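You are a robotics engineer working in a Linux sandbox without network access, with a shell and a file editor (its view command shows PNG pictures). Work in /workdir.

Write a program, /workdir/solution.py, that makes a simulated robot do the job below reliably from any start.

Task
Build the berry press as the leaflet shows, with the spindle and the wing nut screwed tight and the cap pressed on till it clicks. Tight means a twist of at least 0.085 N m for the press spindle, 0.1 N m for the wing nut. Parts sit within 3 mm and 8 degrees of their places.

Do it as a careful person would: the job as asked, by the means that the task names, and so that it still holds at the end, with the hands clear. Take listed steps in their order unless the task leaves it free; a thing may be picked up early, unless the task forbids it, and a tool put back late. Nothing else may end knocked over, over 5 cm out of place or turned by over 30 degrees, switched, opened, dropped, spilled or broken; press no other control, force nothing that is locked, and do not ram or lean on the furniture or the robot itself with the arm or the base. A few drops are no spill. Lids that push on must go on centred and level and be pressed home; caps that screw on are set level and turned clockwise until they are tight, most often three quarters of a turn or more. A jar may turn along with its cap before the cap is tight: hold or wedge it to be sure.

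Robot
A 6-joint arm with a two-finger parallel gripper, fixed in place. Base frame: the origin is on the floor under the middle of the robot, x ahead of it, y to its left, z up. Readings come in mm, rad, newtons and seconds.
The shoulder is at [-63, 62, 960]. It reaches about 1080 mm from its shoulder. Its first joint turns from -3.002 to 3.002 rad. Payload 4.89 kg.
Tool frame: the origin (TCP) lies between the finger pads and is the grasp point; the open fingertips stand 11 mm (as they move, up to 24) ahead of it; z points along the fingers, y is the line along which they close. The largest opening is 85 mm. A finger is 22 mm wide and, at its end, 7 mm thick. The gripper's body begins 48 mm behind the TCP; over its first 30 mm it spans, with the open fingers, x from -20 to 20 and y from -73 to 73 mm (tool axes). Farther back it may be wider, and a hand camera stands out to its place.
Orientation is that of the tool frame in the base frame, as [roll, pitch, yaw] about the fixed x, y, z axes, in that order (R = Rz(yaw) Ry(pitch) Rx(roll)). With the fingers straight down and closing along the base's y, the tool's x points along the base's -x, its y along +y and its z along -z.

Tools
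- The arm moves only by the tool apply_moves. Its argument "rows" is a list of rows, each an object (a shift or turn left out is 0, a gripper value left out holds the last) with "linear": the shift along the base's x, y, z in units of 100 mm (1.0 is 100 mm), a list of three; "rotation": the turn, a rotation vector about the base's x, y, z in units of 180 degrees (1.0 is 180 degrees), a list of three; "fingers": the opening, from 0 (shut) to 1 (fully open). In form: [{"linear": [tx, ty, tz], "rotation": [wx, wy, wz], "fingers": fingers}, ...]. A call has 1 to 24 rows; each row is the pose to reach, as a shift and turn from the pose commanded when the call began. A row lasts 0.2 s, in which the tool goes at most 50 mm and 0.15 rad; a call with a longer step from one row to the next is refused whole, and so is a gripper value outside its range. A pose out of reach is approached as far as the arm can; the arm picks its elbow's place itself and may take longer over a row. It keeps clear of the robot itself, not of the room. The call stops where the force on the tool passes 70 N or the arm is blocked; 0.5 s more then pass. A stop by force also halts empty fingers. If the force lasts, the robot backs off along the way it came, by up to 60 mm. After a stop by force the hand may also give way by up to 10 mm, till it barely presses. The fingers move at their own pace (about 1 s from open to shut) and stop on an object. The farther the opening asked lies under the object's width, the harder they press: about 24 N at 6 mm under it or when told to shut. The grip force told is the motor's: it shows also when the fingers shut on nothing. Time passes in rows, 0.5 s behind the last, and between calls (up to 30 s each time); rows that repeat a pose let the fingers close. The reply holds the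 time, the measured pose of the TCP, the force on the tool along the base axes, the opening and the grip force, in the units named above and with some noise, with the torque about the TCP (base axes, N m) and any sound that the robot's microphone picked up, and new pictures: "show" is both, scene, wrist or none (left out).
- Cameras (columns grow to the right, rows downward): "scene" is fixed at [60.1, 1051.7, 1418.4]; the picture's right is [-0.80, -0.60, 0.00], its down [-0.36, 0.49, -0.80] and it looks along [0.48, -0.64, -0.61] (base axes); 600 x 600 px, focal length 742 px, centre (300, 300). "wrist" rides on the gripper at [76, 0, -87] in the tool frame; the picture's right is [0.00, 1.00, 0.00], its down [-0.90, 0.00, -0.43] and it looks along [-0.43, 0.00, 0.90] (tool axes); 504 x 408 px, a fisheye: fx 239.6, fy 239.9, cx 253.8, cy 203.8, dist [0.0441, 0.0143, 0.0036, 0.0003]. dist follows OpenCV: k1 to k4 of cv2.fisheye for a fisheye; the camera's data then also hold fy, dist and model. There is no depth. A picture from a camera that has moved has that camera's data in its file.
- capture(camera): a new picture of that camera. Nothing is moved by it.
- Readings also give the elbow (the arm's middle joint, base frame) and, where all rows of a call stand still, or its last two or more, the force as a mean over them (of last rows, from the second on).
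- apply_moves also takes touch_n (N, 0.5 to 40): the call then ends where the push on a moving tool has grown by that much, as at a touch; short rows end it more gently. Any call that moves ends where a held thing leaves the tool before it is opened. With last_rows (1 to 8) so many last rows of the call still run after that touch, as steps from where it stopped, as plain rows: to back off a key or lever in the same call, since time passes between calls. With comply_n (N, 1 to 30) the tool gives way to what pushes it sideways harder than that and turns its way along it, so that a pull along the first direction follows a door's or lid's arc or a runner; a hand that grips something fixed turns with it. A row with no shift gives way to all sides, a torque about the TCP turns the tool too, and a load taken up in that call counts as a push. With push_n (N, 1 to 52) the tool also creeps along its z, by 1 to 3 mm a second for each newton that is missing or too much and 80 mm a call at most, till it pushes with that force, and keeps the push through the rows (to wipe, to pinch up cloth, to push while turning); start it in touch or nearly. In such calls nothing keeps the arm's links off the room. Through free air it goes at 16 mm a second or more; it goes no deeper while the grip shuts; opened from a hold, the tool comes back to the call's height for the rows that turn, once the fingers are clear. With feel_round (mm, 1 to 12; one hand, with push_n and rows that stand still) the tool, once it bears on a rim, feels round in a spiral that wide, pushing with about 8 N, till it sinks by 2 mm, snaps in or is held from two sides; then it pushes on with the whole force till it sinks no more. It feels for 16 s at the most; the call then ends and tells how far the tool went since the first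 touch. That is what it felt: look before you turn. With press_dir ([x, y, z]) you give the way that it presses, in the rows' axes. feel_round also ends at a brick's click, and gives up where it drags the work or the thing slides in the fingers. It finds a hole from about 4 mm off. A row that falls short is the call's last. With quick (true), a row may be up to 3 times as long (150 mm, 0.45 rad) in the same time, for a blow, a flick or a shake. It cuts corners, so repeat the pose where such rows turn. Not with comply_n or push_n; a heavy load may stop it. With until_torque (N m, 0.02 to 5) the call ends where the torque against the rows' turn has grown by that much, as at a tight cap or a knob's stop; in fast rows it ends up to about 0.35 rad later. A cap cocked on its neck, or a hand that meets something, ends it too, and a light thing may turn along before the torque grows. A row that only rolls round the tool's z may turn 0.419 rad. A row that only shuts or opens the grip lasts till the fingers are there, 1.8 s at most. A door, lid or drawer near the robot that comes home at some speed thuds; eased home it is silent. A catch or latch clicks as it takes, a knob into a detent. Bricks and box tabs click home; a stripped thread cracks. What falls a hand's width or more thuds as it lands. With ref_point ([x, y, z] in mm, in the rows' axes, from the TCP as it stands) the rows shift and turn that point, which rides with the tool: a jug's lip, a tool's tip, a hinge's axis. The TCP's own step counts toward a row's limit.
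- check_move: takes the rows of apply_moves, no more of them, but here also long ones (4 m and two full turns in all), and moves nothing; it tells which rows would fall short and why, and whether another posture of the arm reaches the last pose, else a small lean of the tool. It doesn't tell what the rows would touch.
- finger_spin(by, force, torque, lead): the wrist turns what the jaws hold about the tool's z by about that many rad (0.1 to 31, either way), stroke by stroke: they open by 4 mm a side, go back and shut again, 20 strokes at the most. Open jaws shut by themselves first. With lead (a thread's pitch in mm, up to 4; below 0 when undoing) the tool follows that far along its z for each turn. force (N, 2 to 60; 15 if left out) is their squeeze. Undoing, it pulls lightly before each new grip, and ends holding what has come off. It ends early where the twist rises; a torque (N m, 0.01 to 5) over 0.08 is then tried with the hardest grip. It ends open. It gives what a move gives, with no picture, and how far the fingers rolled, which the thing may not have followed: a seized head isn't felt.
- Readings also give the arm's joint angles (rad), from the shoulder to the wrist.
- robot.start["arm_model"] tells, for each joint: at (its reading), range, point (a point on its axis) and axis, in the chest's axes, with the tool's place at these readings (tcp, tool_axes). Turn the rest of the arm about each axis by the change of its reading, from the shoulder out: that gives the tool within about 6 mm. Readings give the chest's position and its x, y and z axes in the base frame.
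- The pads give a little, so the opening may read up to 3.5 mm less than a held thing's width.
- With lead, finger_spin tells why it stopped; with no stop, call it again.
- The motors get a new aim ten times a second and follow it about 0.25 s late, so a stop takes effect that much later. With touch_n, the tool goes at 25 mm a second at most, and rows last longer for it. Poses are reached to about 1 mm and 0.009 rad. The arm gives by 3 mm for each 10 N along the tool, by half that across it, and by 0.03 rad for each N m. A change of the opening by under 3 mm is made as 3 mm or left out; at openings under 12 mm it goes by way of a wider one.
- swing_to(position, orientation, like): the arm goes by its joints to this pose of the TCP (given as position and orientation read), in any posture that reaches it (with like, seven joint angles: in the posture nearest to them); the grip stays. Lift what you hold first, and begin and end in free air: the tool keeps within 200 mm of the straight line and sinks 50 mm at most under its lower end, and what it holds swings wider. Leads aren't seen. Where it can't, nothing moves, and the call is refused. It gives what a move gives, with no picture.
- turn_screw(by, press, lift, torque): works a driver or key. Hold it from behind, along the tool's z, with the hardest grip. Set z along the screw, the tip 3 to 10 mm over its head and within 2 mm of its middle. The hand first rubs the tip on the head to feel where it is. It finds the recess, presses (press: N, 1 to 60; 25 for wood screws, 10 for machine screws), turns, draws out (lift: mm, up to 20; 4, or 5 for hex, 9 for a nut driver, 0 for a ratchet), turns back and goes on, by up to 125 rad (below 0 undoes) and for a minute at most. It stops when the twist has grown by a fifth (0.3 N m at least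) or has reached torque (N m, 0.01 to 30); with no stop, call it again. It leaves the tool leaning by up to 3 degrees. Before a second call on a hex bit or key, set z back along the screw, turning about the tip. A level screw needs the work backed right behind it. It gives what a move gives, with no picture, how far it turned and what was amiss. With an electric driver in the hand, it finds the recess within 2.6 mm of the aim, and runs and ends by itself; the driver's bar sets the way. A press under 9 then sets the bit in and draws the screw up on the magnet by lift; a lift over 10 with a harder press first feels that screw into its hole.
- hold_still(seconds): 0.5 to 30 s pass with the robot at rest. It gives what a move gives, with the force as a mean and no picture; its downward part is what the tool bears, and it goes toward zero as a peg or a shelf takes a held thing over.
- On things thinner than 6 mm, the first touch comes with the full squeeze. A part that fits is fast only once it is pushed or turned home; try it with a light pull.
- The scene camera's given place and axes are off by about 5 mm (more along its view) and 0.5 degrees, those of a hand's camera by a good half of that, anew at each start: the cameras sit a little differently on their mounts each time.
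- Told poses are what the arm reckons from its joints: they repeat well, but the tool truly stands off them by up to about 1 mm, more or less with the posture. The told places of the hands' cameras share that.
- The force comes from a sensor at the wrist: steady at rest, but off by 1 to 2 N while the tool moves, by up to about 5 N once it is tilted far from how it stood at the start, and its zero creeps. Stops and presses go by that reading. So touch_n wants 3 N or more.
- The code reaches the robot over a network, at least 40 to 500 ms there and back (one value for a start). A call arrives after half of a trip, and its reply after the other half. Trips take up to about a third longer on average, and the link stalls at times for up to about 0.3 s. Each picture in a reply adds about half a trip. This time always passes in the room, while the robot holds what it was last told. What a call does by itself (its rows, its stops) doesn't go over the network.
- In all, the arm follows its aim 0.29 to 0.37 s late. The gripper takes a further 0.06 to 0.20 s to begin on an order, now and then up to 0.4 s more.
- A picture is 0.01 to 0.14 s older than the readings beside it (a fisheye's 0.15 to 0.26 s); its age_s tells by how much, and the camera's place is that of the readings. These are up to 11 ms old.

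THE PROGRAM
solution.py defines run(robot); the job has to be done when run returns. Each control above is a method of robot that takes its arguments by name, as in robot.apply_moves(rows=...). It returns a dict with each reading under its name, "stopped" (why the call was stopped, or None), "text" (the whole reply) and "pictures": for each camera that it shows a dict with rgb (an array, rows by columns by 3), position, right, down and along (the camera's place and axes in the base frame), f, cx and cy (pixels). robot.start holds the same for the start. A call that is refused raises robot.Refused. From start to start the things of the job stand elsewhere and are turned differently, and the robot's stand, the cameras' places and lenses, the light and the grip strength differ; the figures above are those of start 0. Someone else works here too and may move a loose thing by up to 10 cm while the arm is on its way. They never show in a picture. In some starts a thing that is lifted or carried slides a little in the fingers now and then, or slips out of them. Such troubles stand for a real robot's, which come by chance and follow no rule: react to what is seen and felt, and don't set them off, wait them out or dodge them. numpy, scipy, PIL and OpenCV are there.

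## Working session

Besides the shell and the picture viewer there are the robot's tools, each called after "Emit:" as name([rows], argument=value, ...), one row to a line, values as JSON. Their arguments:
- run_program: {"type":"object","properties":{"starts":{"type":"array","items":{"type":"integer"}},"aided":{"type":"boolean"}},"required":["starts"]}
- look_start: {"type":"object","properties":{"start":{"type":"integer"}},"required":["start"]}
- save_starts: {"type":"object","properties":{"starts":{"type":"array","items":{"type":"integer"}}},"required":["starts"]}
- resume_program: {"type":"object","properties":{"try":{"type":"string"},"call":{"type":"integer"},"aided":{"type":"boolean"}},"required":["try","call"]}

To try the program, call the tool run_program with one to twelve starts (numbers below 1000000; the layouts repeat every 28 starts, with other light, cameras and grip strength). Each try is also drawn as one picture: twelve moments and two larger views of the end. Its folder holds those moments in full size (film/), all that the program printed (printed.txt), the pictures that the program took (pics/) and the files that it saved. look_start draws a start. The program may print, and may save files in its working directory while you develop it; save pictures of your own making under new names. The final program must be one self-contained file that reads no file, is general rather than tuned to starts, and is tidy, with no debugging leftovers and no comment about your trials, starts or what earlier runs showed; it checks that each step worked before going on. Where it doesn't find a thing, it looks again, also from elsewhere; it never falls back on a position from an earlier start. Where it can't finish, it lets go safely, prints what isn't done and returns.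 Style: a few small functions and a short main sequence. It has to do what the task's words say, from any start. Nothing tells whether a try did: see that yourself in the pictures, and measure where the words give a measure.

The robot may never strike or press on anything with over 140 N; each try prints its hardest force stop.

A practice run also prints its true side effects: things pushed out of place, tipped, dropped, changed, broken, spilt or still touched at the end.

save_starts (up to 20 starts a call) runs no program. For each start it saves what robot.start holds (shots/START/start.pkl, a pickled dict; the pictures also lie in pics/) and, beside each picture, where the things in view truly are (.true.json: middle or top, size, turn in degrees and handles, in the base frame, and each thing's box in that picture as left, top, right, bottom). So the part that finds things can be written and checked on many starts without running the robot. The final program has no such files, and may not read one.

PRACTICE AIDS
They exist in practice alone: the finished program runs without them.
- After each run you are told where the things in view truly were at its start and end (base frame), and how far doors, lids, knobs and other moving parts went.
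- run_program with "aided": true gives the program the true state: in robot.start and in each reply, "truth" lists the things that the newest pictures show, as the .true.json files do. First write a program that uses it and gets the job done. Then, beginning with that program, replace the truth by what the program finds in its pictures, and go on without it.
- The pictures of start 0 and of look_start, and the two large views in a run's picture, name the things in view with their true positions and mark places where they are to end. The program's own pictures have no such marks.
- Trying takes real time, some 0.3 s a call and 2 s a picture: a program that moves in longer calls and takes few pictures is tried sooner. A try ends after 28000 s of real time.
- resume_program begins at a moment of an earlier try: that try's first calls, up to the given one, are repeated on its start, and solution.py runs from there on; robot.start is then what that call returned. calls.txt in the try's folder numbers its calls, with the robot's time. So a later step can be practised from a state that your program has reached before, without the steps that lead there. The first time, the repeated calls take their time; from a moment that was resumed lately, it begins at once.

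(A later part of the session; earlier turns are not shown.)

Emit:
run_program(starts=[112,114,115,116,122,123,127,131,133,135,117,119])

```text
start 112: the program ran to its end; ended at 1306 s after 619 calls; force stops 0; side effects: none; picture: runs/027_start112/film.png
truly, at the start (base frame, mm): iron press pan middle [494.0, 429.0, 769.0], turned 26.0 degrees; oak stave middle [413.0, 750.0, 785.0], turned 1.0 degrees; oak stave middle [414.0, 705.0, 785.0], turned 1.0 degrees; oak stave middle [414.0, 660.0, 785.0], turned 1.0 degrees; oak stave middle [415.0, 615.0, 785.0], turned 1.0 degrees; oak stave middle [416.0, 570.0, 785.0], turned 1.0 degrees; oak stave middle [473.0, 751.0, 785.0], turned 1.0 degrees; oak stave middle [474.0, 706.0, 785.0], turned 1.0 degrees; oak stave middle [474.0, 661.0, 785.0], turned 1.0 degrees; oak stave middle [475.0, 616.0, 785.0], turned 1.0 degrees; oak stave middle [476.0, 571.0, 785.0], turned 1.0 degrees; steel hoop middle [584.0, 663.0, 757.0], turned -89.0 degrees; pressing plate middle [602.0, 163.0, 783.0], turned -89.0 degrees; pressing block middle [496.0, 256.0, 757.0], turned -89.0 degrees; pressing block middle [394.0, 250.0, 757.0], turned -7.0 degrees; thrust washer middle [604.0, 58.0, 754.0], turned -32.0 degrees
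truly, at the end (base frame, mm): iron press pan middle [494.0, 430.0, 769.0], turned 26.0 degrees; oak stave middle [483.0, 487.0, 809.0], turned 8.0 degrees; oak stave middle [467.0, 396.0, 809.0], turned -28.0 degrees; oak stave middle [512.0, 482.0, 809.0], turned -28.0 degrees; oak stave middle [445.0, 418.0, 809.0], turned 116.0 degrees; oak stave middle [537.0, 431.0, 809.0], turned 80.0 degrees; oak stave middle [533.0, 460.0, 809.0], turned 116.0 degrees; oak stave middle [442.0, 447.0, 809.0], turned 80.0 degrees; oak stave middle [523.0, 404.0, 809.0], turned 44.0 degrees; oak stave middle [456.0, 474.0, 809.0], turned 44.0 degrees; oak stave middle [497.0, 391.0, 809.0], turned 8.0 degrees; steel hoop middle [489.0, 440.0, 835.0], turned -155.0 degrees; pressing plate middle [490.0, 439.0, 817.0], turned -63.0 degrees; pressing block middle [489.0, 439.0, 857.0], turned -154.0 degrees; pressing block middle [490.0, 439.0, 871.0], turned 116.0 degrees; thrust washer middle [490.0, 439.0, 882.0], turned 9.0 degrees
Trying again: the hoop slipped out of the fingers.
Trying again: the block slipped out of the fingers.
The press is built.

start 114: the program ran to its end; ended at 1186 s after 474 calls; force stops 0; side effects: none; picture: runs/027_start114/film.png
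truly, at the start (base frame, mm): iron press pan middle [539.0, 530.0, 769.0], turned -60.0 degrees; oak stave middle [475.0, 850.0, 785.0], turned 0.0 degrees; oak stave middle [475.0, 805.0, 785.0], turned 0.0 degrees; oak stave middle [475.0, 760.0, 785.0], turned 0.0 degrees; oak stave middle [475.0, 715.0, 785.0], turned 0.0 degrees; oak stave middle [475.0, 670.0, 785.0], turned 0.0 degrees; oak stave middle [535.0, 850.0, 785.0], turned 0.0 degrees; oak stave middle [535.0, 805.0, 785.0], turned 0.0 degrees; oak stave middle [535.0, 760.0, 785.0], turned 0.0 degrees; oak stave middle [535.0, 715.0, 785.0], turned 0.0 degrees; oak stave middle [535.0, 670.0, 785.0], turned 0.0 degrees; steel hoop middle [645.0, 760.0, 757.0], turned -90.0 degrees; pressing plate middle [628.0, 125.0, 779.0], turned -80.0 degrees; pressing block middle [550.0, 355.0, 757.0], turned -90.0 degrees; pressing block middle [445.0, 359.0, 757.0], turned -133.0 degrees; thrust washer middle [436.0, 296.0, 754.0], turned 14.0 degrees
truly, at the end (base frame, mm): iron press pan middle [539.0, 530.0, 769.0], turned -60.0 degrees; oak stave middle [595.0, 545.0, 809.0], turned -78.0 degrees; oak stave middle [503.0, 554.0, 809.0], turned -114.0 degrees; oak stave middle [592.0, 515.0, 809.0], turned 66.0 degrees; oak stave middle [523.0, 577.0, 809.0], turned 30.0 degrees; oak stave middle [543.0, 486.0, 809.0], turned -6.0 degrees; oak stave middle [572.0, 493.0, 809.0], turned -150.0 degrees; oak stave middle [553.0, 583.0, 809.0], turned -6.0 degrees; oak stave middle [515.0, 498.0, 809.0], turned -42.0 degrees; oak stave middle [580.0, 571.0, 809.0], turned -42.0 degrees; oak stave middle [500.0, 525.0, 809.0], turned 102.0 degrees; steel hoop middle [546.0, 535.0, 835.0], turned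 120.0 degrees; pressing plate middle [548.0, 535.0, 817.0], turned -45.0 degrees; pressing block middle [548.0, 535.0, 857.0], turned -60.0 degrees; pressing block middle [548.0, 535.0, 871.0], turned -150.0 degrees; thrust washer middle [548.0, 535.0, 882.0], turned 44.0 degrees
The press is built.

start 115: the program ran to its end; ended at 1159 s after 479 calls; force stops 0; side effects: none; picture: runs/027_start115/film.png
truly, at the start (base frame, mm): iron press pan middle [533.0, 615.0, 769.0], turned -90.0 degrees; oak stave middle [375.0, 900.0, 785.0], turned 0.0 degrees; oak stave middle [375.0, 855.0, 785.0], turned 0.0 degrees; oak stave middle [375.0, 810.0, 785.0], turned 0.0 degrees; oak stave middle [375.0, 765.0, 785.0], turned 0.0 degrees; oak stave middle [375.0, 720.0, 785.0], turned 0.0 degrees; oak stave middle [435.0, 900.0, 785.0], turned 0.0 degrees; oak stave middle [435.0, 855.0, 785.0], turned 0.0 degrees; oak stave middle [435.0, 810.0, 785.0], turned 0.0 degrees; oak stave middle [435.0, 765.0, 785.0], turned 0.0 degrees; oak stave middle [435.0, 720.0, 785.0], turned 0.0 degrees; steel hoop middle [545.0, 810.0, 757.0], turned -90.0 degrees; pressing plate middle [555.0, 310.0, 783.0], turned -90.0 degrees; pressing block middle [450.0, 405.0, 757.0], turned -90.0 degrees; pressing block middle [340.0, 422.0, 757.0], turned -24.0 degrees; thrust washer middle [525.0, 192.0, 750.0], turned -121.0 degrees
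truly, at the end (base frame, mm): iron press pan middle [533.0, 615.0, 769.0], turned -90.0 degrees; oak stave middle [589.0, 599.0, 809.0], turned -108.0 degrees; oak stave middle [514.0, 654.0, 809.0], turned 36.0 degrees; oak stave middle [571.0, 575.0, 809.0], turned 36.0 degrees; oak stave middle [543.0, 663.0, 809.0], turned 0.0 degrees; oak stave middle [514.0, 575.0, 809.0], turned -36.0 degrees; oak stave middle [542.0, 566.0, 809.0], turned 180.0 degrees; oak stave middle [572.0, 653.0, 809.0], turned -36.0 degrees; oak stave middle [496.0, 600.0, 809.0], turned 108.0 degrees; oak stave middle [589.0, 629.0, 809.0], turned 108.0 degrees; oak stave middle [496.0, 630.0, 809.0], turned 72.0 degrees; steel hoop middle [543.0, 614.0, 835.0], turned 90.0 degrees; pressing plate middle [542.0, 614.0, 817.0], turned -90.0 degrees; pressing block middle [543.0, 615.0, 857.0], turned -90.0 degrees; pressing block middle [542.0, 615.0, 871.0], turned 0.0 degrees; thrust washer middle [543.0, 614.0, 882.0], turned -177.0 degrees
The press is built.

start 116: the program ran to its end; ended at 1098 s after 478 calls; force stops 0; side effects: none; picture: runs/027_start116/film.png
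truly, at the start (base frame, mm): iron press pan middle [644.0, 557.0, 769.0], turned -90.0 degrees; oak stave middle [475.0, 850.0, 785.0], turned 0.0 degrees; oak stave middle [475.0, 805.0, 785.0], turned 0.0 degrees; oak stave middle [475.0, 760.0, 785.0], turned 0.0 degrees; oak stave middle [475.0, 715.0, 785.0], turned 0.0 degrees; oak stave middle [475.0, 670.0, 785.0], turned 0.0 degrees; oak stave middle [535.0, 850.0, 785.0], turned 0.0 degrees; oak stave middle [535.0, 805.0, 785.0], turned 0.0 degrees; oak stave middle [535.0, 760.0, 785.0], turned 0.0 degrees; oak stave middle [535.0, 715.0, 785.0], turned 0.0 degrees; oak stave middle [535.0, 670.0, 785.0], turned 0.0 degrees; steel hoop middle [645.0, 760.0, 757.0], turned -90.0 degrees; pressing plate middle [507.0, 116.0, 778.0], turned 79.0 degrees; pressing block middle [550.0, 355.0, 757.0], turned -90.0 degrees; pressing block middle [443.0, 387.0, 757.0], turned -14.0 degrees; thrust washer middle [617.0, 97.0, 744.0], turned -49.0 degrees
truly, at the end (base frame, mm): iron press pan middle [644.0, 557.0, 769.0], turned -90.0 degrees; oak stave middle [700.0, 541.0, 809.0], turned -108.0 degrees; oak stave middle [625.0, 597.0, 809.0], turned 36.0 degrees; oak stave middle [682.0, 518.0, 809.0], turned 36.0 degrees; oak stave middle [654.0, 605.0, 809.0], turned 0.0 degrees; oak stave middle [625.0, 517.0, 809.0], turned -36.0 degrees; oak stave middle [653.0, 509.0, 809.0], turned 180.0 degrees; oak stave middle [683.0, 596.0, 809.0], turned -37.0 degrees; oak stave middle [607.0, 542.0, 809.0], turned 108.0 degrees; oak stave middle [700.0, 571.0, 809.0], turned 108.0 degrees; oak stave middle [607.0, 573.0, 809.0], turned 72.0 degrees; steel hoop middle [653.0, 557.0, 835.0], turned -91.0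 degrees; pressing plate middle [653.0, 557.0, 817.0], turned 104.0 degrees; pressing block middle [653.0, 557.0, 857.0], turned -90.0 degrees; pressing block middle [654.0, 557.0, 871.0], turned -1.0 degrees; thrust washer middle [654.0, 557.0, 882.0], turned -49.0 degrees
The press is built.

start 122: the program ran to its end; ended at 1182 s after 529 calls; force stops 0; side effects: none; picture: runs/027_start122/film.png
truly, at the start (base frame, mm): iron press pan middle [555.0, 420.0, 769.0], turned -90.0 degrees; oak stave middle [425.0, 750.0, 785.0], turned 0.0 degrees; oak stave middle [425.0, 705.0, 785.0], turned 0.0 degrees; oak stave middle [425.0, 660.0, 785.0], turned 0.0 degrees; oak stave middle [425.0, 615.0, 785.0], turned 0.0 degrees; oak stave middle [425.0, 570.0, 785.0], turned 0.0 degrees; oak stave middle [485.0, 750.0, 785.0], turned 0.0 degrees; oak stave middle [485.0, 705.0, 785.0], turned 0.0 degrees; oak stave middle [485.0, 660.0, 785.0], turned 0.0 degrees; oak stave middle [485.0, 615.0, 785.0], turned 0.0 degrees; oak stave middle [485.0, 570.0, 785.0], turned 0.0 degrees; steel hoop middle [595.0, 660.0, 757.0], turned -90.0 degrees; pressing plate middle [605.0, 160.0, 783.0], turned -90.0 degrees; pressing block middle [390.0, 331.0, 757.0], turned -117.0 degrees; pressing block middle [430.0, 255.0, 757.0], turned -90.0 degrees; thrust washer middle [624.0, 58.0, 754.0], turned 83.0 degrees
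truly, at the end (base frame, mm): iron press pan middle [555.0, 420.0, 769.0], turned -90.0 degrees; oak stave middle [611.0, 405.0, 809.0], turned 72.0 degrees; oak stave middle [537.0, 459.0, 809.0], turned 36.0 degrees; oak stave middle [594.0, 381.0, 809.0], turned 36.0 degrees; oak stave middle [565.0, 469.0, 809.0], turned 0.0 degrees; oak stave middle [537.0, 381.0, 809.0], turned -36.0 degrees; oak stave middle [565.0, 372.0, 809.0], turned 0.0 degrees; oak stave middle [593.0, 460.0, 809.0], turned -36.0 degrees; oak stave middle [519.0, 406.0, 809.0], turned -72.0 degrees; oak stave middle [611.0, 436.0, 809.0], turned 108.0 degrees; oak stave middle [519.0, 435.0, 809.0], turned 72.0 degrees; steel hoop middle [566.0, 422.0, 835.0], turned 90.0 degrees; pressing plate middle [565.0, 420.0, 817.0], turned -60.0 degrees; pressing block middle [565.0, 420.0, 857.0], turned -90.0 degrees; pressing block middle [565.0, 421.0, 871.0], turned -179.0 degrees; thrust washer middle [565.0, 420.0, 882.0], turned 129.0 degrees
Trying again: the stave slipped out of the fingers.
Trying again: the wing nut slipped out of the fingers.
The press is built.

start 123: the program ran to its end; ended at 1325 s after 495 calls; force stops 0; side effects: none; picture: runs/027_start123/film.png
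truly, at the start (base frame, mm): iron press pan middle [555.0, 520.0, 769.0], turned -90.0 degrees; oak stave middle [425.0, 850.0, 785.0], turned 0.0 degrees; oak stave middle [425.0, 805.0, 785.0], turned 0.0 degrees; oak stave middle [425.0, 760.0, 785.0], turned 0.0 degrees; oak stave middle [425.0, 715.0, 785.0], turned 0.0 degrees; oak stave middle [425.0, 670.0, 785.0], turned 0.0 degrees; oak stave middle [485.0, 850.0, 785.0], turned 0.0 degrees; oak stave middle [485.0, 805.0, 785.0], turned 0.0 degrees; oak stave middle [485.0, 760.0, 785.0], turned 0.0 degrees; oak stave middle [485.0, 715.0, 785.0], turned 0.0 degrees; oak stave middle [485.0, 670.0, 785.0], turned 0.0 degrees; steel hoop middle [595.0, 760.0, 757.0], turned -90.0 degrees; pressing plate middle [605.0, 260.0, 783.0], turned -90.0 degrees; pressing block middle [500.0, 355.0, 757.0], turned -90.0 degrees; pressing block middle [430.0, 355.0, 757.0], turned -90.0 degrees; thrust washer middle [423.0, 147.0, 753.0], turned -76.0 degrees
truly, at the end (base frame, mm): iron press pan middle [555.0, 520.0, 769.0], turned -90.0 degrees; oak stave middle [611.0, 505.0, 809.0], turned -108.0 degrees; oak stave middle [536.0, 560.0, 809.0], turned 36.0 degrees; oak stave middle [593.0, 481.0, 809.0], turned 36.0 degrees; oak stave middle [565.0, 569.0, 809.0], turned 0.0 degrees; oak stave middle [536.0, 481.0, 809.0], turned -36.0 degrees; oak stave middle [565.0, 471.0, 809.0], turned 0.0 degrees; oak stave middle [594.0, 559.0, 809.0], turned -36.0 degrees; oak stave middle [518.0, 505.0, 809.0], turned 108.0 degrees; oak stave middle [611.0, 535.0, 809.0], turned 108.0 degrees; oak stave middle [518.0, 536.0, 809.0], turned 72.0 degrees; steel hoop middle [564.0, 520.0, 835.0], turned 90.0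 degrees; pressing plate middle [565.0, 520.0, 817.0], turned -60.0 degrees; pressing block middle [565.0, 520.0, 857.0], turned -90.0 degrees; pressing block middle [565.0, 520.0, 871.0], turned 179.0 degrees; thrust washer middle [565.0, 520.0, 882.0], turned 10.0 degrees
Trying again: the fingers missed the washer.
The press is built.

start 127: the program ran to its end; ended at 1144 s after 489 calls; force stops 0; side effects: none; picture: runs/027_start127/film.png
truly, at the start (base frame, mm): iron press pan middle [541.0, 476.0, 769.0], turned 0.0 degrees; oak stave middle [425.0, 800.0, 785.0], turned 0.0 degrees; oak stave middle [425.0, 755.0, 785.0], turned 0.0 degrees; oak stave middle [425.0, 710.0, 785.0], turned 0.0 degrees; oak stave middle [425.0, 665.0, 785.0], turned 0.0 degrees; oak stave middle [425.0, 620.0, 785.0], turned 0.0 degrees; oak stave middle [485.0, 800.0, 785.0], turned 0.0 degrees; oak stave middle [485.0, 755.0, 785.0], turned 0.0 degrees; oak stave middle [485.0, 710.0, 785.0], turned 0.0 degrees; oak stave middle [485.0, 665.0, 785.0], turned 0.0 degrees; oak stave middle [485.0, 620.0, 785.0], turned 0.0 degrees; steel hoop middle [595.0, 710.0, 757.0], turned -90.0 degrees; pressing plate middle [530.0, 54.0, 773.0], turned 50.0 degrees; pressing block middle [500.0, 305.0, 757.0], turned -90.0 degrees; pressing block middle [399.0, 384.0, 757.0], turned 51.0 degrees; thrust washer middle [377.0, 244.0, 753.0], turned 135.0 degrees
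truly, at the end (base frame, mm): iron press pan middle [541.0, 476.0, 769.0], turned 0.0 degrees; oak stave middle [557.0, 532.0, 809.0], turned -18.0 degrees; oak stave middle [502.0, 459.0, 809.0], turned -55.0 degrees; oak stave middle [581.0, 515.0, 809.0], turned -54.0 degrees; oak stave middle [493.0, 487.0, 809.0], turned 90.0 degrees; oak stave middle [580.0, 458.0, 809.0], turned 54.0 degrees; oak stave middle [589.0, 485.0, 809.0], turned -90.0 degrees; oak stave middle [502.0, 515.0, 809.0], turned 53.0 degrees; oak stave middle [556.0, 440.0, 809.0], turned 18.0 degrees; oak stave middle [526.0, 533.0, 809.0], turned 17.0 degrees; oak stave middle [526.0, 441.0, 809.0], turned -18.0 degrees; steel hoop middle [543.0, 487.0, 835.0], turned -1.0 degrees; pressing plate middle [541.0, 486.0, 817.0], turned 104.0 degrees; pressing block middle [541.0, 487.0, 857.0], turned 180.0 degrees; pressing block middle [541.0, 487.0, 871.0], turned 90.0 degrees; thrust washer middle [541.0, 486.0, 882.0], turned 172.0 degrees
Trying again: the plate slipped out of the fingers.
The press is built.

start 131: the program ran to its end; ended at 1100 s after 477 calls; force stops 0; side effects: none; picture: runs/027_start131/film.png
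truly, at the start (base frame, mm): iron press pan middle [489.0, 573.0, 769.0], turned 137.0 degrees; oak stave middle [399.0, 902.0, 785.0], turned 2.0 degrees; oak stave middle [400.0, 857.0, 785.0], turned 2.0 degrees; oak stave middle [402.0, 812.0, 785.0], turned 2.0 degrees; oak stave middle [403.0, 767.0, 785.0], turned 2.0 degrees; oak stave middle [405.0, 722.0, 785.0], turned 2.0 degrees; oak stave middle [459.0, 904.0, 785.0], turned 2.0 degrees; oak stave middle [460.0, 859.0, 785.0], turned 2.0 degrees; oak stave middle [462.0, 814.0, 785.0], turned 2.0 degrees; oak stave middle [463.0, 769.0, 785.0], turned 2.0 degrees; oak stave middle [465.0, 724.0, 785.0], turned 2.0 degrees; steel hoop middle [572.0, 818.0, 757.0], turned -88.0 degrees; pressing plate middle [598.0, 318.0, 783.0], turned -88.0 degrees; pressing block middle [490.0, 410.0, 757.0], turned -88.0 degrees; pressing block middle [395.0, 378.0, 757.0], turned 56.0 degrees; thrust washer middle [467.0, 200.0, 752.0], turned -6.0 degrees
truly, at the end (base frame, mm): iron press pan middle [489.0, 573.0, 769.0], turned 137.0 degrees; oak stave middle [440.0, 541.0, 809.0], turned -61.0 degrees; oak stave middle [531.0, 559.0, 809.0], turned -97.0 degrees; oak stave middle [434.0, 571.0, 809.0], turned 84.0 degrees; oak stave middle [518.0, 533.0, 809.0], turned 47.0 degrees; oak stave middle [473.0, 613.0, 809.0], turned 11.0 degrees; oak stave middle [447.0, 598.0, 809.0], turned -133.0 degrees; oak stave middle [492.0, 518.0, 809.0], turned 11.0 degrees; oak stave middle [503.0, 610.0, 809.0], turned -25.0 degrees; oak stave middle [463.0, 521.0, 809.0], turned -25.0 degrees; oak stave middle [524.0, 589.0, 809.0], turned 119.0 degrees; steel hoop middle [482.0, 565.0, 835.0], turned -43.0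 degrees; pressing plate middle [483.0, 565.0, 817.0], turned -67.0 degrees; pressing block middle [483.0, 565.0, 857.0], turned 137.0 degrees; pressing block middle [483.0, 565.0, 871.0], turned 47.0 degrees; thrust washer middle [482.0, 566.0, 882.0], turned -50.0 degrees
The press is built.

start 133: the program ran to its end; ended at 1181 s after 479 calls; force stops 0; side effects: none; picture: runs/027_start133/film.png
truly, at the start (base frame, mm): iron press pan middle [519.0, 565.0, 769.0], turned -84.0 degrees; oak stave middle [375.0, 850.0, 785.0], turned 0.0 degrees; oak stave middle [375.0, 805.0, 785.0], turned 0.0 degrees; oak stave middle [375.0, 760.0, 785.0], turned 0.0 degrees; oak stave middle [375.0, 715.0, 785.0], turned 0.0 degrees; oak stave middle [375.0, 670.0, 785.0], turned 0.0 degrees; oak stave middle [435.0, 850.0, 785.0], turned 0.0 degrees; oak stave middle [435.0, 805.0, 785.0], turned 0.0 degrees; oak stave middle [435.0, 760.0, 785.0], turned 0.0 degrees; oak stave middle [435.0, 715.0, 785.0], turned 0.0 degrees; oak stave middle [435.0, 670.0, 785.0], turned 0.0 degrees; steel hoop middle [545.0, 760.0, 757.0], turned -90.0 degrees; pressing plate middle [555.0, 260.0, 783.0], turned -90.0 degrees; pressing block middle [450.0, 355.0, 757.0], turned -90.0 degrees; pressing block middle [351.0, 338.0, 757.0], turned -155.0 degrees; thrust washer middle [558.0, 143.0, 750.0], turned -48.0 degrees
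truly, at the end (base frame, mm): iron press pan middle [519.0, 565.0, 769.0], turned -84.0 degrees; oak stave middle [576.0, 557.0, 809.0], turned -102.0 degrees; oak stave middle [496.0, 602.0, 809.0], turned 42.0 degrees; oak stave middle [562.0, 530.0, 809.0], turned 42.0 degrees; oak stave middle [524.0, 614.0, 809.0], turned 6.0 degrees; oak stave middle [505.0, 524.0, 809.0], turned -30.0 degrees; oak stave middle [534.0, 518.0, 809.0], turned 6.0 degrees; oak stave middle [553.0, 608.0, 809.0], turned -30.0 degrees; oak stave middle [485.0, 546.0, 809.0], turned 114.0 degrees; oak stave middle [573.0, 586.0, 809.0], turned 114.0 degrees; oak stave middle [482.0, 576.0, 809.0], turned 78.0 degrees; steel hoop middle [529.0, 567.0, 835.0], turned 96.0 degrees; pressing plate middle [529.0, 565.0, 817.0], turned -54.0 degrees; pressing block middle [528.0, 565.0, 857.0], turned -85.0 degrees; pressing block middle [529.0, 566.0, 871.0], turned -174.0 degrees; thrust washer middle [529.0, 565.0, 882.0], turned -75.0 degrees
The press is built.

start 135: the program ran to its end; ended at 1227 s after 486 calls; force stops 0; side effects: none; picture: runs/027_start135/film.png
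truly, at the start (base frame, mm): iron press pan middle [381.0, 435.0, 769.0], turned -141.0 degrees; oak stave middle [375.0, 750.0, 785.0], turned 0.0 degrees; oak stave middle [375.0, 705.0, 785.0], turned 0.0 degrees; oak stave middle [375.0, 660.0, 785.0], turned 0.0 degrees; oak stave middle [375.0, 615.0, 785.0], turned 0.0 degrees; oak stave middle [375.0, 570.0, 785.0], turned 0.0 degrees; oak stave middle [435.0, 750.0, 785.0], turned 0.0 degrees; oak stave middle [435.0, 705.0, 785.0], turned 0.0 degrees; oak stave middle [435.0, 660.0, 785.0], turned 0.0 degrees; oak stave middle [435.0, 615.0, 785.0], turned 0.0 degrees; oak stave middle [435.0, 570.0, 785.0], turned 0.0 degrees; steel hoop middle [545.0, 660.0, 757.0], turned -90.0 degrees; pressing plate middle [509.0, 10.0, 778.0], turned 60.0 degrees; pressing block middle [450.0, 255.0, 757.0], turned -90.0 degrees; pressing block middle [380.0, 255.0, 757.0], turned -90.0 degrees; thrust washer middle [422.0, -19.0, 744.0], turned 177.0 degrees
truly, at the end (base frame, mm): iron press pan middle [380.0, 435.0, 769.0], turned -142.0 degrees; oak stave middle [403.0, 381.0, 809.0], turned 21.0 degrees; oak stave middle [399.0, 474.0, 809.0], turned -16.0 degrees; oak stave middle [374.0, 380.0, 809.0], turned -16.0 degrees; oak stave middle [424.0, 457.0, 809.0], turned -52.0 degrees; oak stave middle [338.0, 425.0, 809.0], turned 92.0 degrees; oak stave middle [348.0, 397.0, 809.0], turned -52.0 degrees; oak stave middle [435.0, 429.0, 809.0], turned 92.0 degrees; oak stave middle [345.0, 454.0, 809.0], turned 56.0 degrees; oak stave middle [427.0, 401.0, 809.0], turned 56.0 degrees; oak stave middle [370.0, 473.0, 809.0], turned 20.0 degrees; steel hoop middle [386.0, 427.0, 835.0], turned -142.0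 degrees; pressing plate middle [387.0, 426.0, 817.0], turned 127.0 degrees; pressing block middle [387.0, 427.0, 857.0], turned -142.0 degrees; pressing block middle [386.0, 427.0, 871.0], turned 128.0 degrees; thrust washer middle [387.0, 427.0, 882.0], turned -115.0 degrees
The press is built.

start 117: the program ran to its end; ended at 1176 s after 473 calls; force stops 0; side effects: none; picture: runs/027_start117/film.png
truly, at the start (base frame, mm): iron press pan middle [516.0, 410.0, 769.0], turned -13.0 degrees; oak stave middle [425.0, 750.0, 785.0], turned 0.0 degrees; oak stave middle [425.0, 705.0, 785.0], turned 0.0 degrees; oak stave middle [425.0, 660.0, 785.0], turned 0.0 degrees; oak stave middle [425.0, 615.0, 785.0], turned 0.0 degrees; oak stave middle [425.0, 570.0, 785.0], turned 0.0 degrees; oak stave middle [485.0, 750.0, 785.0], turned 0.0 degrees; oak stave middle [485.0, 705.0, 785.0], turned 0.0 degrees; oak stave middle [485.0, 660.0, 785.0], turned 0.0 degrees; oak stave middle [485.0, 615.0, 785.0], turned 0.0 degrees; oak stave middle [485.0, 570.0, 785.0], turned 0.0 degrees; steel hoop middle [595.0, 660.0, 757.0], turned -90.0 degrees; pressing plate middle [605.0, 160.0, 783.0], turned -90.0 degrees; pressing block middle [500.0, 255.0, 757.0], turned -90.0 degrees; pressing block middle [395.0, 259.0, 757.0], turned 75.0 degrees; thrust washer middle [500.0, 165.0, 754.0], turned -90.0 degrees
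truly, at the end (base frame, mm): iron press pan middle [516.0, 410.0, 769.0], turned -13.0 degrees; oak stave middle [543.0, 461.0, 809.0], turned -31.0 degrees; oak stave middle [474.0, 401.0, 809.0], turned 113.0 degrees; oak stave middle [563.0, 438.0, 809.0], turned 113.0 degrees; oak stave middle [471.0, 431.0, 809.0], turned 77.0 degrees; oak stave middle [550.0, 383.0, 809.0], turned 41.0 degrees; oak stave middle [566.0, 408.0, 809.0], turned 77.0 degrees; oak stave middle [486.0, 456.0, 809.0], turned 41.0 degrees; oak stave middle [522.0, 371.0, 809.0], turned 5.0 degrees; oak stave middle [514.0, 468.0, 809.0], turned 5.0 degrees; oak stave middle [493.0, 378.0, 809.0], turned -31.0 degrees; steel hoop middle [519.0, 419.0, 835.0], turned -13.0 degrees; pressing plate middle [518.0, 420.0, 817.0], turned -73.0 degrees; pressing block middle [518.0, 419.0, 857.0], turned 167.0 degrees; pressing block middle [518.0, 420.0, 871.0], turned 77.0 degrees; thrust washer middle [518.0, 420.0, 882.0], turned -72.0 degrees
The press is built.

start 119: the program ran to its end; ended at 1130 s after 527 calls; force stops 0; side effects: none; picture: runs/027_start119/film.png
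truly, at the start (base frame, mm): iron press pan middle [533.0, 491.0, 769.0], turned -9.0 degrees; oak stave middle [375.0, 800.0, 785.0], turned 0.0 degrees; oak stave middle [375.0, 755.0, 785.0], turned 0.0 degrees; oak stave middle [375.0, 710.0, 785.0], turned 0.0 degrees; oak stave middle [375.0, 665.0, 785.0], turned 0.0 degrees; oak stave middle [375.0, 620.0, 785.0], turned 0.0 degrees; oak stave middle [435.0, 800.0, 785.0], turned 0.0 degrees; oak stave middle [435.0, 755.0, 785.0], turned 0.0 degrees; oak stave middle [435.0, 710.0, 785.0], turned 0.0 degrees; oak stave middle [435.0, 665.0, 785.0], turned 0.0 degrees; oak stave middle [435.0, 620.0, 785.0], turned 0.0 degrees; steel hoop middle [545.0, 710.0, 757.0], turned -90.0 degrees; pressing plate middle [555.0, 210.0, 783.0], turned -90.0 degrees; pressing block middle [450.0, 305.0, 757.0], turned -90.0 degrees; pressing block middle [346.0, 362.0, 757.0], turned -151.0 degrees; thrust washer middle [450.0, 215.0, 754.0], turned -90.0 degrees
truly, at the end (base frame, mm): iron press pan middle [534.0, 491.0, 769.0], turned -9.0 degrees; oak stave middle [557.0, 545.0, 809.0], turned -27.0 degrees; oak stave middle [493.0, 479.0, 809.0], turned 117.0 degrees; oak stave middle [579.0, 524.0, 809.0], turned 117.0 degrees; oak stave middle [488.0, 508.0, 809.0], turned 81.0 degrees; oak stave middle [570.0, 467.0, 809.0], turned 46.0 degrees; oak stave middle [584.0, 494.0, 809.0], turned 81.0 degrees; oak stave middle [501.0, 535.0, 809.0], turned 45.0 degrees; oak stave middle [544.0, 453.0, 809.0], turned 9.0 degrees; oak stave middle [527.0, 549.0, 809.0], turned 9.0 degrees; oak stave middle [513.0, 458.0, 809.0], turned -27.0 degrees; steel hoop middle [537.0, 501.0, 835.0], turned -9.0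 degrees; pressing plate middle [535.0, 501.0, 817.0], turned -57.0 degrees; pressing block middle [535.0, 502.0, 857.0], turned 171.0 degrees; pressing block middle [535.0, 501.0, 871.0], turned -98.0 degrees; thrust washer middle [535.0, 501.0, 882.0], turned -68.0 degrees
Trying again: the wing nut slipped out of the fingers.
Trying again: the wing nut slipped out of the fingers.
The press is built.
```

```bash
cd /workdir; ls runs/027_start112 runs/027_start112/film; cat w/rep.py; python3 w/rep.py 027 2>&1 | cut -c1-200 | head -120
```

```text
runs/027_start112:
calls.txt
film
film.png
log.pkl
pics
printed.txt
solution.py
trace.txt

runs/027_start112/film:
00_0s.png
01_38s.png
02_110s.png
03_137s.png
04_194s.png
05_276s.png
06_387s.png
07_548s.png
08_838s.png
09_981s.png
10_1150s.png
11_1306s.png
import re,sys,glob
for f in sorted(glob.glob(f'/workdir/runs/{sys.argv[1]}_*/trace.txt')):
    T=open(f).read().split('\n'); print('==',f.split('/')[-2],[l for l in T if l.startswith(('The press','Stopped','Trace'))], T[-2][:9])
    for l in T:
        n=lambda p: [float(x) for x in re.search(p,l).group(1).split()]
        odd=l.startswith('Trying') or 'False' in l or "'feel_round': 6" in l or 'thud' in l or 'crack' in l
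        if ' SITS ' in l: odd|=float(l.split()[-1])<0.22 or max(map(abs,n(r' d\[(.*?)\]')))>1.9 or max(map(abs,n(r' r\[(.*?)\]')))>4
        if ' stayed ' in l: odd|=float(l.split()[-1])<0.2 or max(map(abs,n(r' d\[(.*?)\]')))>1.9
        if ' load ' in l: odd|=max(map(abs,n(r' d\[(.*?)\]')))>2.2
        if ' measure ' in l: odd|=float(re.search(r' s (\S+)',l).group(1))<0.25
        if ' grip w' in l and 'plate' not in prev: odd|=min(float(x) for x in re.findall(r'gap (\S+)',l))<0.5
        if ' feel ' in l: odd|=float(l.split('feel')[1].split()[0])>60
        if odd: print('  ',(prev.split(']')[1].split('[')[0][8:] if ' grip w' in l else ''),re.sub(r'\s+',' ',l)[:int(sys.argv[2]) if len(sys.argv)>2 else 125])
        prev=l
== 027_start112 ['The press is built.'] [1306.1 c
    Trying again: the hoop slipped out of the fingers.
    Trying again: the block slipped out of the fingers.
    [ 813.8 c344] measure False block [398. 255. 750.2] yaw 174.2 tilt 8.0 s 0.13 d[-4.6 -4.8 0.3] r[8.2 0.4 1.4] []
    [ 938.9 c412] measure False wing nut [431.5 161.6 797.3] yaw -32.4 tilt 66.2 s 0.06 d[12. -3.2 -0.4] r[-3.5 -1.1 -0. ] []
    [ 983.5 c437] measure False wing nut [445.9 171. 803.8] yaw 149.9 tilt 114.7 s 0.06 d[12.6 -0.7 12.8] r[-179.9 -0.3 0.3] []
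    [1031.5 c463] measure False wing nut [471.4 173.5 804.5] yaw 150.7 tilt 115.2 s 0.07 d[11.7 1.8 16.1] r[178.7 -4. -0.5] []
    [1076.3 c488] measure False wing nut [493.6 150.3 807.7] yaw 146.8 tilt 114.9 s 0.08 d[13.8 1.3 17. ] r[177.6 -1.3 -0.4] []
== 027_start114 ['The press is built.'] [1185.5 c
== 027_start115 ['The press is built.'] [1158.1 c
== 027_start116 ['The press is built.'] [1097.4 c
== 027_start117 ['The press is built.'] [1175.6 c
== 027_start119 ['The press is built.'] [1129.6 c
    [ 685.4 c276] SITS spindle True d[-0.2 0.3 2.6] r[-0.1 0.2 -0. ] s 0.45
    Trying again: the wing nut slipped out of the fingers.
    Trying again: the wing nut slipped out of the fingers.
    [ 881.8 c385] measure False wing nut [334.3 240.5 759.3] yaw -126.6 tilt 172.0 s 0.05 d[-3.3 -1.9 9.4] r[177.4 9.1 11.7] []
    [1067.7 c493] measure False cap [359.4 57.7 745.9] yaw 0.1 tilt 7.4 s 0.00 d[ 4.4 -2.6 5.9] r[1.7 7.2 0.1] []
== 027_start122 ['The press is built.'] [1181.7 c
    [ 258.1 c122] call apply_moves {} stopped: stopped in row 10: the held thing left the tool; the commanded pose is now the mea
    Trying again: the stave slipped out of the fingers.
    [ 539.5 c264] SITS hoop True d[-2. 0.9 0.3] r[-0.3 -0.2 0.2] s 0.56
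    Trying again: the wing nut slipped out of the fingers.
    [1093.4 c483] stayed cap True d[-1.2 -2.8 -0.1] r[ 0. -0. -0.] s 0.35
== 027_start123 ['The press is built.'] [1324.5 c
    [ 836.6 c277] SITS spindle True d[-0. 0.3 2.1] r[-0. -0.1 0. ] s 0.52
    [ 988.8 c342] stayed washer True d[-0.5 -2.9 1.4] r[ 0. -0. -0.] s 0.22
    Trying again: the fingers missed the washer.
== 027_start127 ['The press is built.'] [1143.2 c
    Trying again: the plate slipped out of the fingers.
    [1143.2 c489] SITS cap True d[-0.5 0.1 2.4] r[-0.4 0.8 -0. ] s 0.35
== 027_start131 ['The press is built.'] [1099.7 c
== 027_start133 ['The press is built.'] [1180.0 c
== 027_start135 ['The press is built.'] [1225.8 c
```

View /workdir/runs/027_start112/film.png

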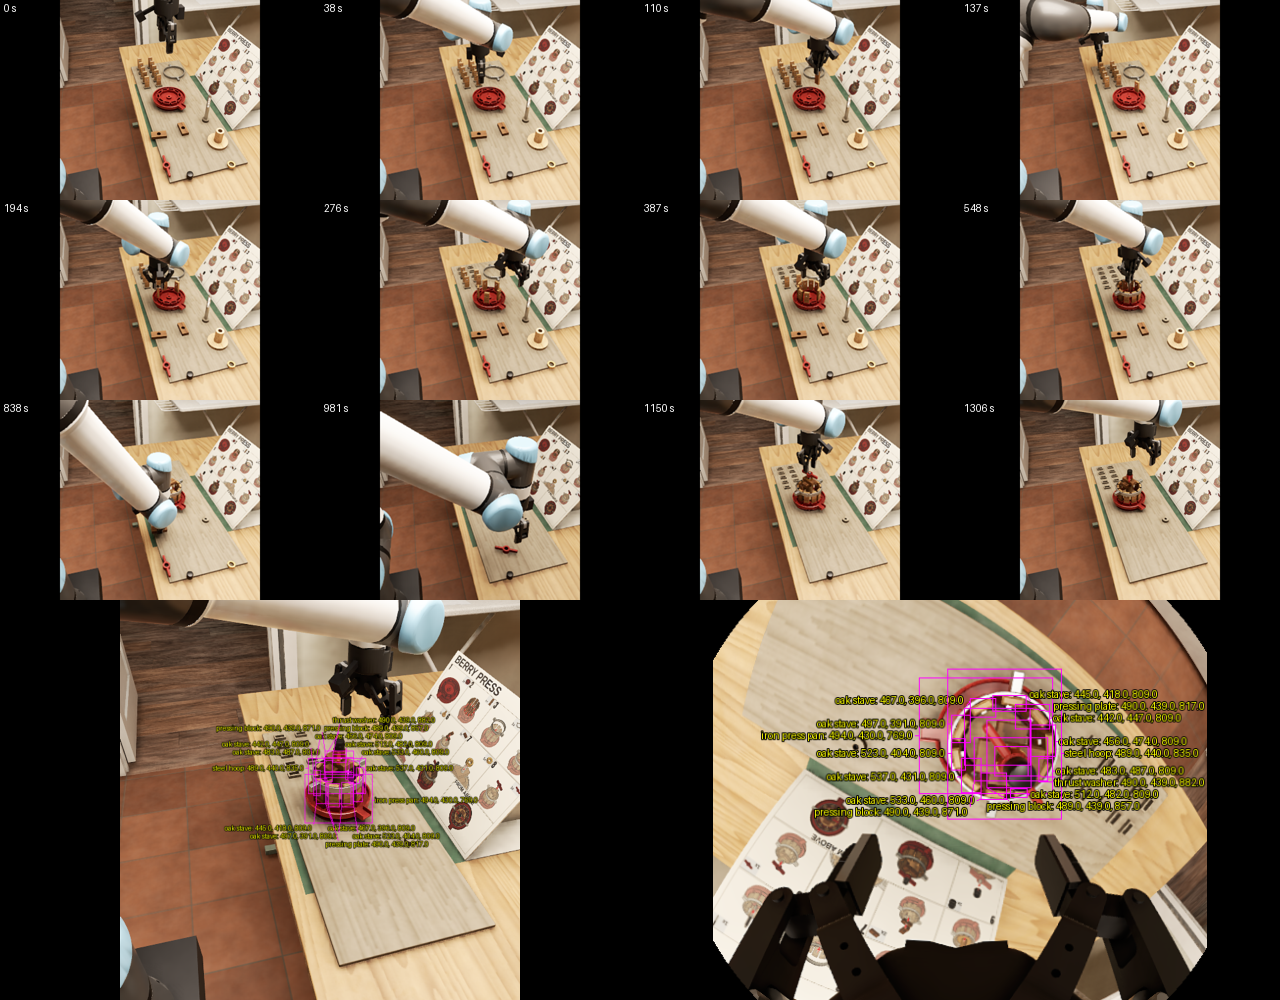

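```bash
cd /workdir && grep -n -A48 'SITS washer' runs/027_start112/trace.txt | cut -c1-190; echo; for s in runs/027_*; do echo $s $(grep -E 'SITS (spindle|wing|cap)' $s/trace.txt | sed -E 's/.*SITS ([a-z ]+) True d(\[[^]]*\]).* s /\1 \2 /' | tr -s ' ' | tr '\n' '|'); done
```

```text
149:[ 899.2 c394]   SITS washer True d[ 0.9  0.3 -0.9] r[-0.4  0.5  0. ] s 0.62
150-[ 905.5 c398] measure True wing nut [383.6 107.7 765.9] yaw -0.0 tilt 0.0 s 0.43 d[-0.5 -1.5 16.1] r[-179.9    4.5    0. ] [0.43, 0.42]
151-[ 905.5 c398]   grip w 26 yaw -87 lean 40 gap 3.8 | yaw -30 lean 74 gap 9.8 | cost 1 2 19
152-[ 911.2 c400]   stayed wing nut True d[ 1.1 -0.5  0. ] r[ 0.  -0.   1.9] s 0.42
153-[ 914.7 c401]   feel -0.1  [0.2 0.6] F [0.3, 0.8, 1.0] o 40.3
154-[ 926.4 c405]   feel 6.4 touch [-0.1  0. ] F [-0.8, 1.7, -2.5] o 26.0
155-[ 928.7 c406]    call apply_moves {'push_n': 10, 'press_dir': [0, 0, -1]} stopped: None heard: None [443.2, 158.5, 795.8] F [4.8, -0.3, 8.4] T [0.26, 0.51, 0.13] o 26.0 []
156-[ 938.9 c412] measure False wing nut [431.5 161.6 797.3] yaw -32.4 tilt 66.2 s 0.06 d[12.  -3.2 -0.4] r[-3.5 -1.1 -0. ] []
157-[ 955.2 c424] measure True wing nut [445.7 154.6 765.9] yaw -0.0 tilt 0.0 s 0.46 d[-0.5 -1.2 16.1] r[-180.    0.    0.] [0.36, 0.55]
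158-[ 955.2 c424]   grip w 26 yaw -30 lean 40 gap 3.8 | yaw -30 lean 74 gap 9.8 | cost 0 1 19
159-[ 959.8 c426]   stayed wing nut True d[ 0.1 -0.6  0. ] r[-0. -0. -0.] s 0.51
160-[ 963.2 c427]   feel -0.1  [1.2 0.1] F [-0.6, -0.7, 2.1] o 40.3
161-[ 973.9 c431]   feel 4.5 touch [ 0.5 -0. ] F [-0.3, 2.0, -2.7] o 26.0
162-[ 983.5 c437] measure False wing nut [445.9 171.  803.8] yaw 149.9 tilt 114.7 s 0.06 d[12.6 -0.7 12.8] r[-179.9   -0.3    0.3] []
163-[ 999.8 c449] measure True wing nut [471.9 156.5 766. ] yaw -0.0 tilt 0.0 s 0.50 d[-0.   0.1 -0.1] r[0.  0.  0.1] [0.48, 0.5]
164-[ 999.8 c449]   grip w 26 yaw -31 lean 40 gap 3.8 | yaw -30 lean 74 gap 9.8 | cost 0 1 19
165-[1004.1 c451]   stayed wing nut True d[ 1.  -0.5  0. ] r[-0.   0.  -2.5] s 0.48
166-[1007.5 c452]   feel -0.3  [0.2 0.1] F [0.1, -0.1, 2.2] o 40.3
167-[1019.0 c456]   feel 6.4 touch [ 0.3 -0. ] F [-0.3, 1.8, -3.1] o 26.0
168-[1021.3 c457]    call apply_moves {'push_n': 10, 'press_dir': [0, 0, -1]} stopped: None heard: None [493.4, 158.8, 795.9] F [3.3, -0.8, 7.2] T [0.08, 0.45, 0.28] o 26.0 []
169-[1031.5 c463] measure False wing nut [471.4 173.5 804.5] yaw 150.7 tilt 115.2 s 0.07 d[11.7  1.8 16.1] r[178.7  -4.   -0.5] []
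170-[1047.6 c475] measure True wing nut [498.9 158.8 765.9] yaw -0.0 tilt 0.0 s 0.47 d[-0.6 -1.5 15.9] r[-180.     0.3    0. ] [0.37, 0.56]
171-[1047.6 c475]   grip w 26 yaw -31 lean 40 gap 3.7 | yaw -30 lean 74 gap 9.8 | cost 0 1 20
172-[1051.9 c477]   stayed wing nut True d[ 0.1 -0.5  0. ] r[-0.   0.  -0.1] s 0.51
173-[1055.4 c478]   feel 0.3  [0.3 0.3] F [-0.1, -0.4, 2.3] o 40.3
174-[1066.7 c482]   feel 5.2 touch [-0.2  0. ] F [0.1, 1.8, -2.9] o 26.0
175-[1076.3 c488] measure False wing nut [493.6 150.3 807.7] yaw 146.8 tilt 114.9 s 0.08 d[13.8  1.3 17. ] r[177.6  -1.3  -0.4] []
176-[1092.8 c500] measure True wing nut [520.8 133.4 749.9] yaw 149.5 tilt 0.0 s 0.50 d[-0.4 -0.8 -0.3] r[ 0.  0. -0.] [0.4, 0.58]
177-[1092.8 c500]   grip w 26 yaw -30 lean 0 gap 3.1 | yaw 26 lean 0 gap 6.0 | cost 0 1 24
178-[1096.3 c502]   stayed wing nut True d[-0.3  0.2  0. ] r[0.  0.  0.2] s 0.57
179-[1099.0 c503]   feel -0.1  [0.3 0.1] F [0.3, -0.2, 0.8] o 40.3
180-[1110.7 c508]   stayed pan True d[-0.1  0.6  0. ] r[0.  0.  0.1] s 0.34
181-[1114.5 c510]   feel 6.4 touch [ 0.4 -0.8] F [0.2, -0.4, -0.5] o 26.0
182-[1116.8 c511]    call apply_moves {'push_n': 10, 'press_dir': [0, 0, -1]} stopped: None heard: None [489.6, 438.8, 920.9] F [1.1, -1.9, 9.3] T [-0.08, 0.08, 0.03] o 26.0 []
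183-[1122.3 c512]    call apply_moves {'push_n': 5} stopped: None heard: None [489.1, 439.8, 920.2] F [0.0, -1.2, 5.1] T [0.1, 0.13, 0.06] o 26.0 []
184-[1124.4 c513]    call apply_moves {'touch_n': 11.1} stopped: stopped in row 7: the force on the tool changed by as much as was asked; the commanded pose now lies on the row's line, as fa
185-[1248.0 c585]    call apply_moves {'until_torque': 0.18} stopped: stopped in row 4: the torque grew by the amount asked; the commanded pose is now the measured one heard: None [489.0, 43
186-[1256.9 c592]   SITS wing nut True d[-0.   0.4  0.8] r[-0.1  0.1 -1.1] s 0.41
187-[1264.1 c596] measure True cap [448.1  53.6 749.8] yaw -0.0 tilt 0.0 s 0.60 d[ 0.5 -0.5 -0.1] r[-0. -0. -0.] [0.6, 0.53]
188-[1264.1 c596]   grip w 21.6 yaw -0 lean 0 gap 7.0 | yaw 26 lean 0 gap 8.2 | cost 0 0 5
189-[1267.3 c598]   stayed cap True d[-0.1  0.1  0. ] r[ 0. -0.  0.] s 0.55
190-[1270.0 c599]   feel 0.4  [0.6 0.4] F [0.5, -0.5, 0.6] o 35.7
191-[1281.3 c604]   stayed pan True d[-0.2  1.   0. ] r[ 0.   0.  -0.1] s 0.29
192-[1284.5 c606]   feel 9.2 touch [ 0.2 -0.4] F [1.0, -0.4, 0.0] o 22.1
193-[1286.9 c607]    call apply_moves {'push_n': 10, 'press_dir': [0, 0, -1]} stopped: None heard: None [489.5, 439.5, 934.4] F [-1.5, -1.7, 10.2] T [0.03, 0.09, 0.04] o 22.1 []
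194-[1294.7 c612]   feel 5.5 touch [0.5 0.2] F [1.0, -0.6, 0.6] o 0.0
195-[1297.0 c613]    call apply_moves {'push_n': 15} stopped: None heard: None [489.5, 439.8, 948.5] F [-1.8, -2.4, 15.4] T [0.01, 0.22, 0.04] o 0.0 []
196-[1299.3 c614]    call apply_moves {'push_n': 30} stopped: None heard: snap [489.1, 439.5, 947.4] F [-4.8, -4.0, 30.5] T [-0.09, 0.26, 0.05] o 0.0 []
197-[1306.1 c619]   SITS cap True d[-0.1  0.1 -0.5] r[-0.3  0.7  0. ] s 0.49

runs/027_start112 spindle [-0.5 0.1 0.4] 0.39|wing nut [-0. 0.4 0.8] 0.41|cap [-0.1 0.1 -0.5] 0.49|
runs/027_start114 spindle [-0. -0.1 0.8] 0.42|wing nut [ 0.1 0.1 -0.4] 0.44|cap [-0.4 -0.1 -0.4] 0.48|
runs/027_start115 spindle [ 0.4 -0.1 1.3] 0.47|wing nut [-0.3 0.1 0.8] 0.39|cap [ 0.2 -0. 0.1] 0.49|
runs/027_start116 spindle [0.1 0.5 1.2] 0.41|wing nut [-0.5 0.2 1.4] 0.37|cap [-0.2 -0.3 -0.1] 0.52|
runs/027_start117 spindle [ 0.1 -0. 1.3] 0.46|wing nut [-0.2 0.3 1.6] 0.40|cap [ 0.2 0. -0.2] 0.44|
runs/027_start119 spindle [-0.2 0.3 2.6] 0.45|wing nut [ 0.7 -0.3 0.4] 0.42|cap [ 0.4 0.7 -0.9] 0.48|
runs/027_start122 spindle [ 0.1 -0.1 1.3] 0.49|wing nut [ 0.6 -0.3 -0.3] 0.41|cap [-0.6 0.4 -0.1] 0.50|
runs/027_start123 spindle [-0. 0.3 2.1] 0.52|wing nut [ 0. -0.3 0.1] 0.36|cap [0.1 0.5 0. ] 0.48|
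runs/027_start127 spindle [ 0.4 0.2 -0.4] 0.35|wing nut [-0. 0.2 -0.1] 0.34|cap [-0.5 0.1 2.4] 0.35|
runs/027_start131 spindle [0. 0.2 1.6] 0.51|wing nut [0.4 0.2 1. ] 0.38|cap [-0.1 -0.1 0.2] 0.50|
runs/027_start133 spindle [-0.1 0.3 0.2] 0.43|wing nut [ 0.5 -0.1 1.3] 0.40|cap [-0.4 0.6 -0.2] 0.44|
runs/027_start135 spindle [-0.1 -0.2 1.8] 0.47|wing nut [-0. 0.5 -0.3] 0.36|cap [-0.2 -0.1 0.6] 0.44|
```

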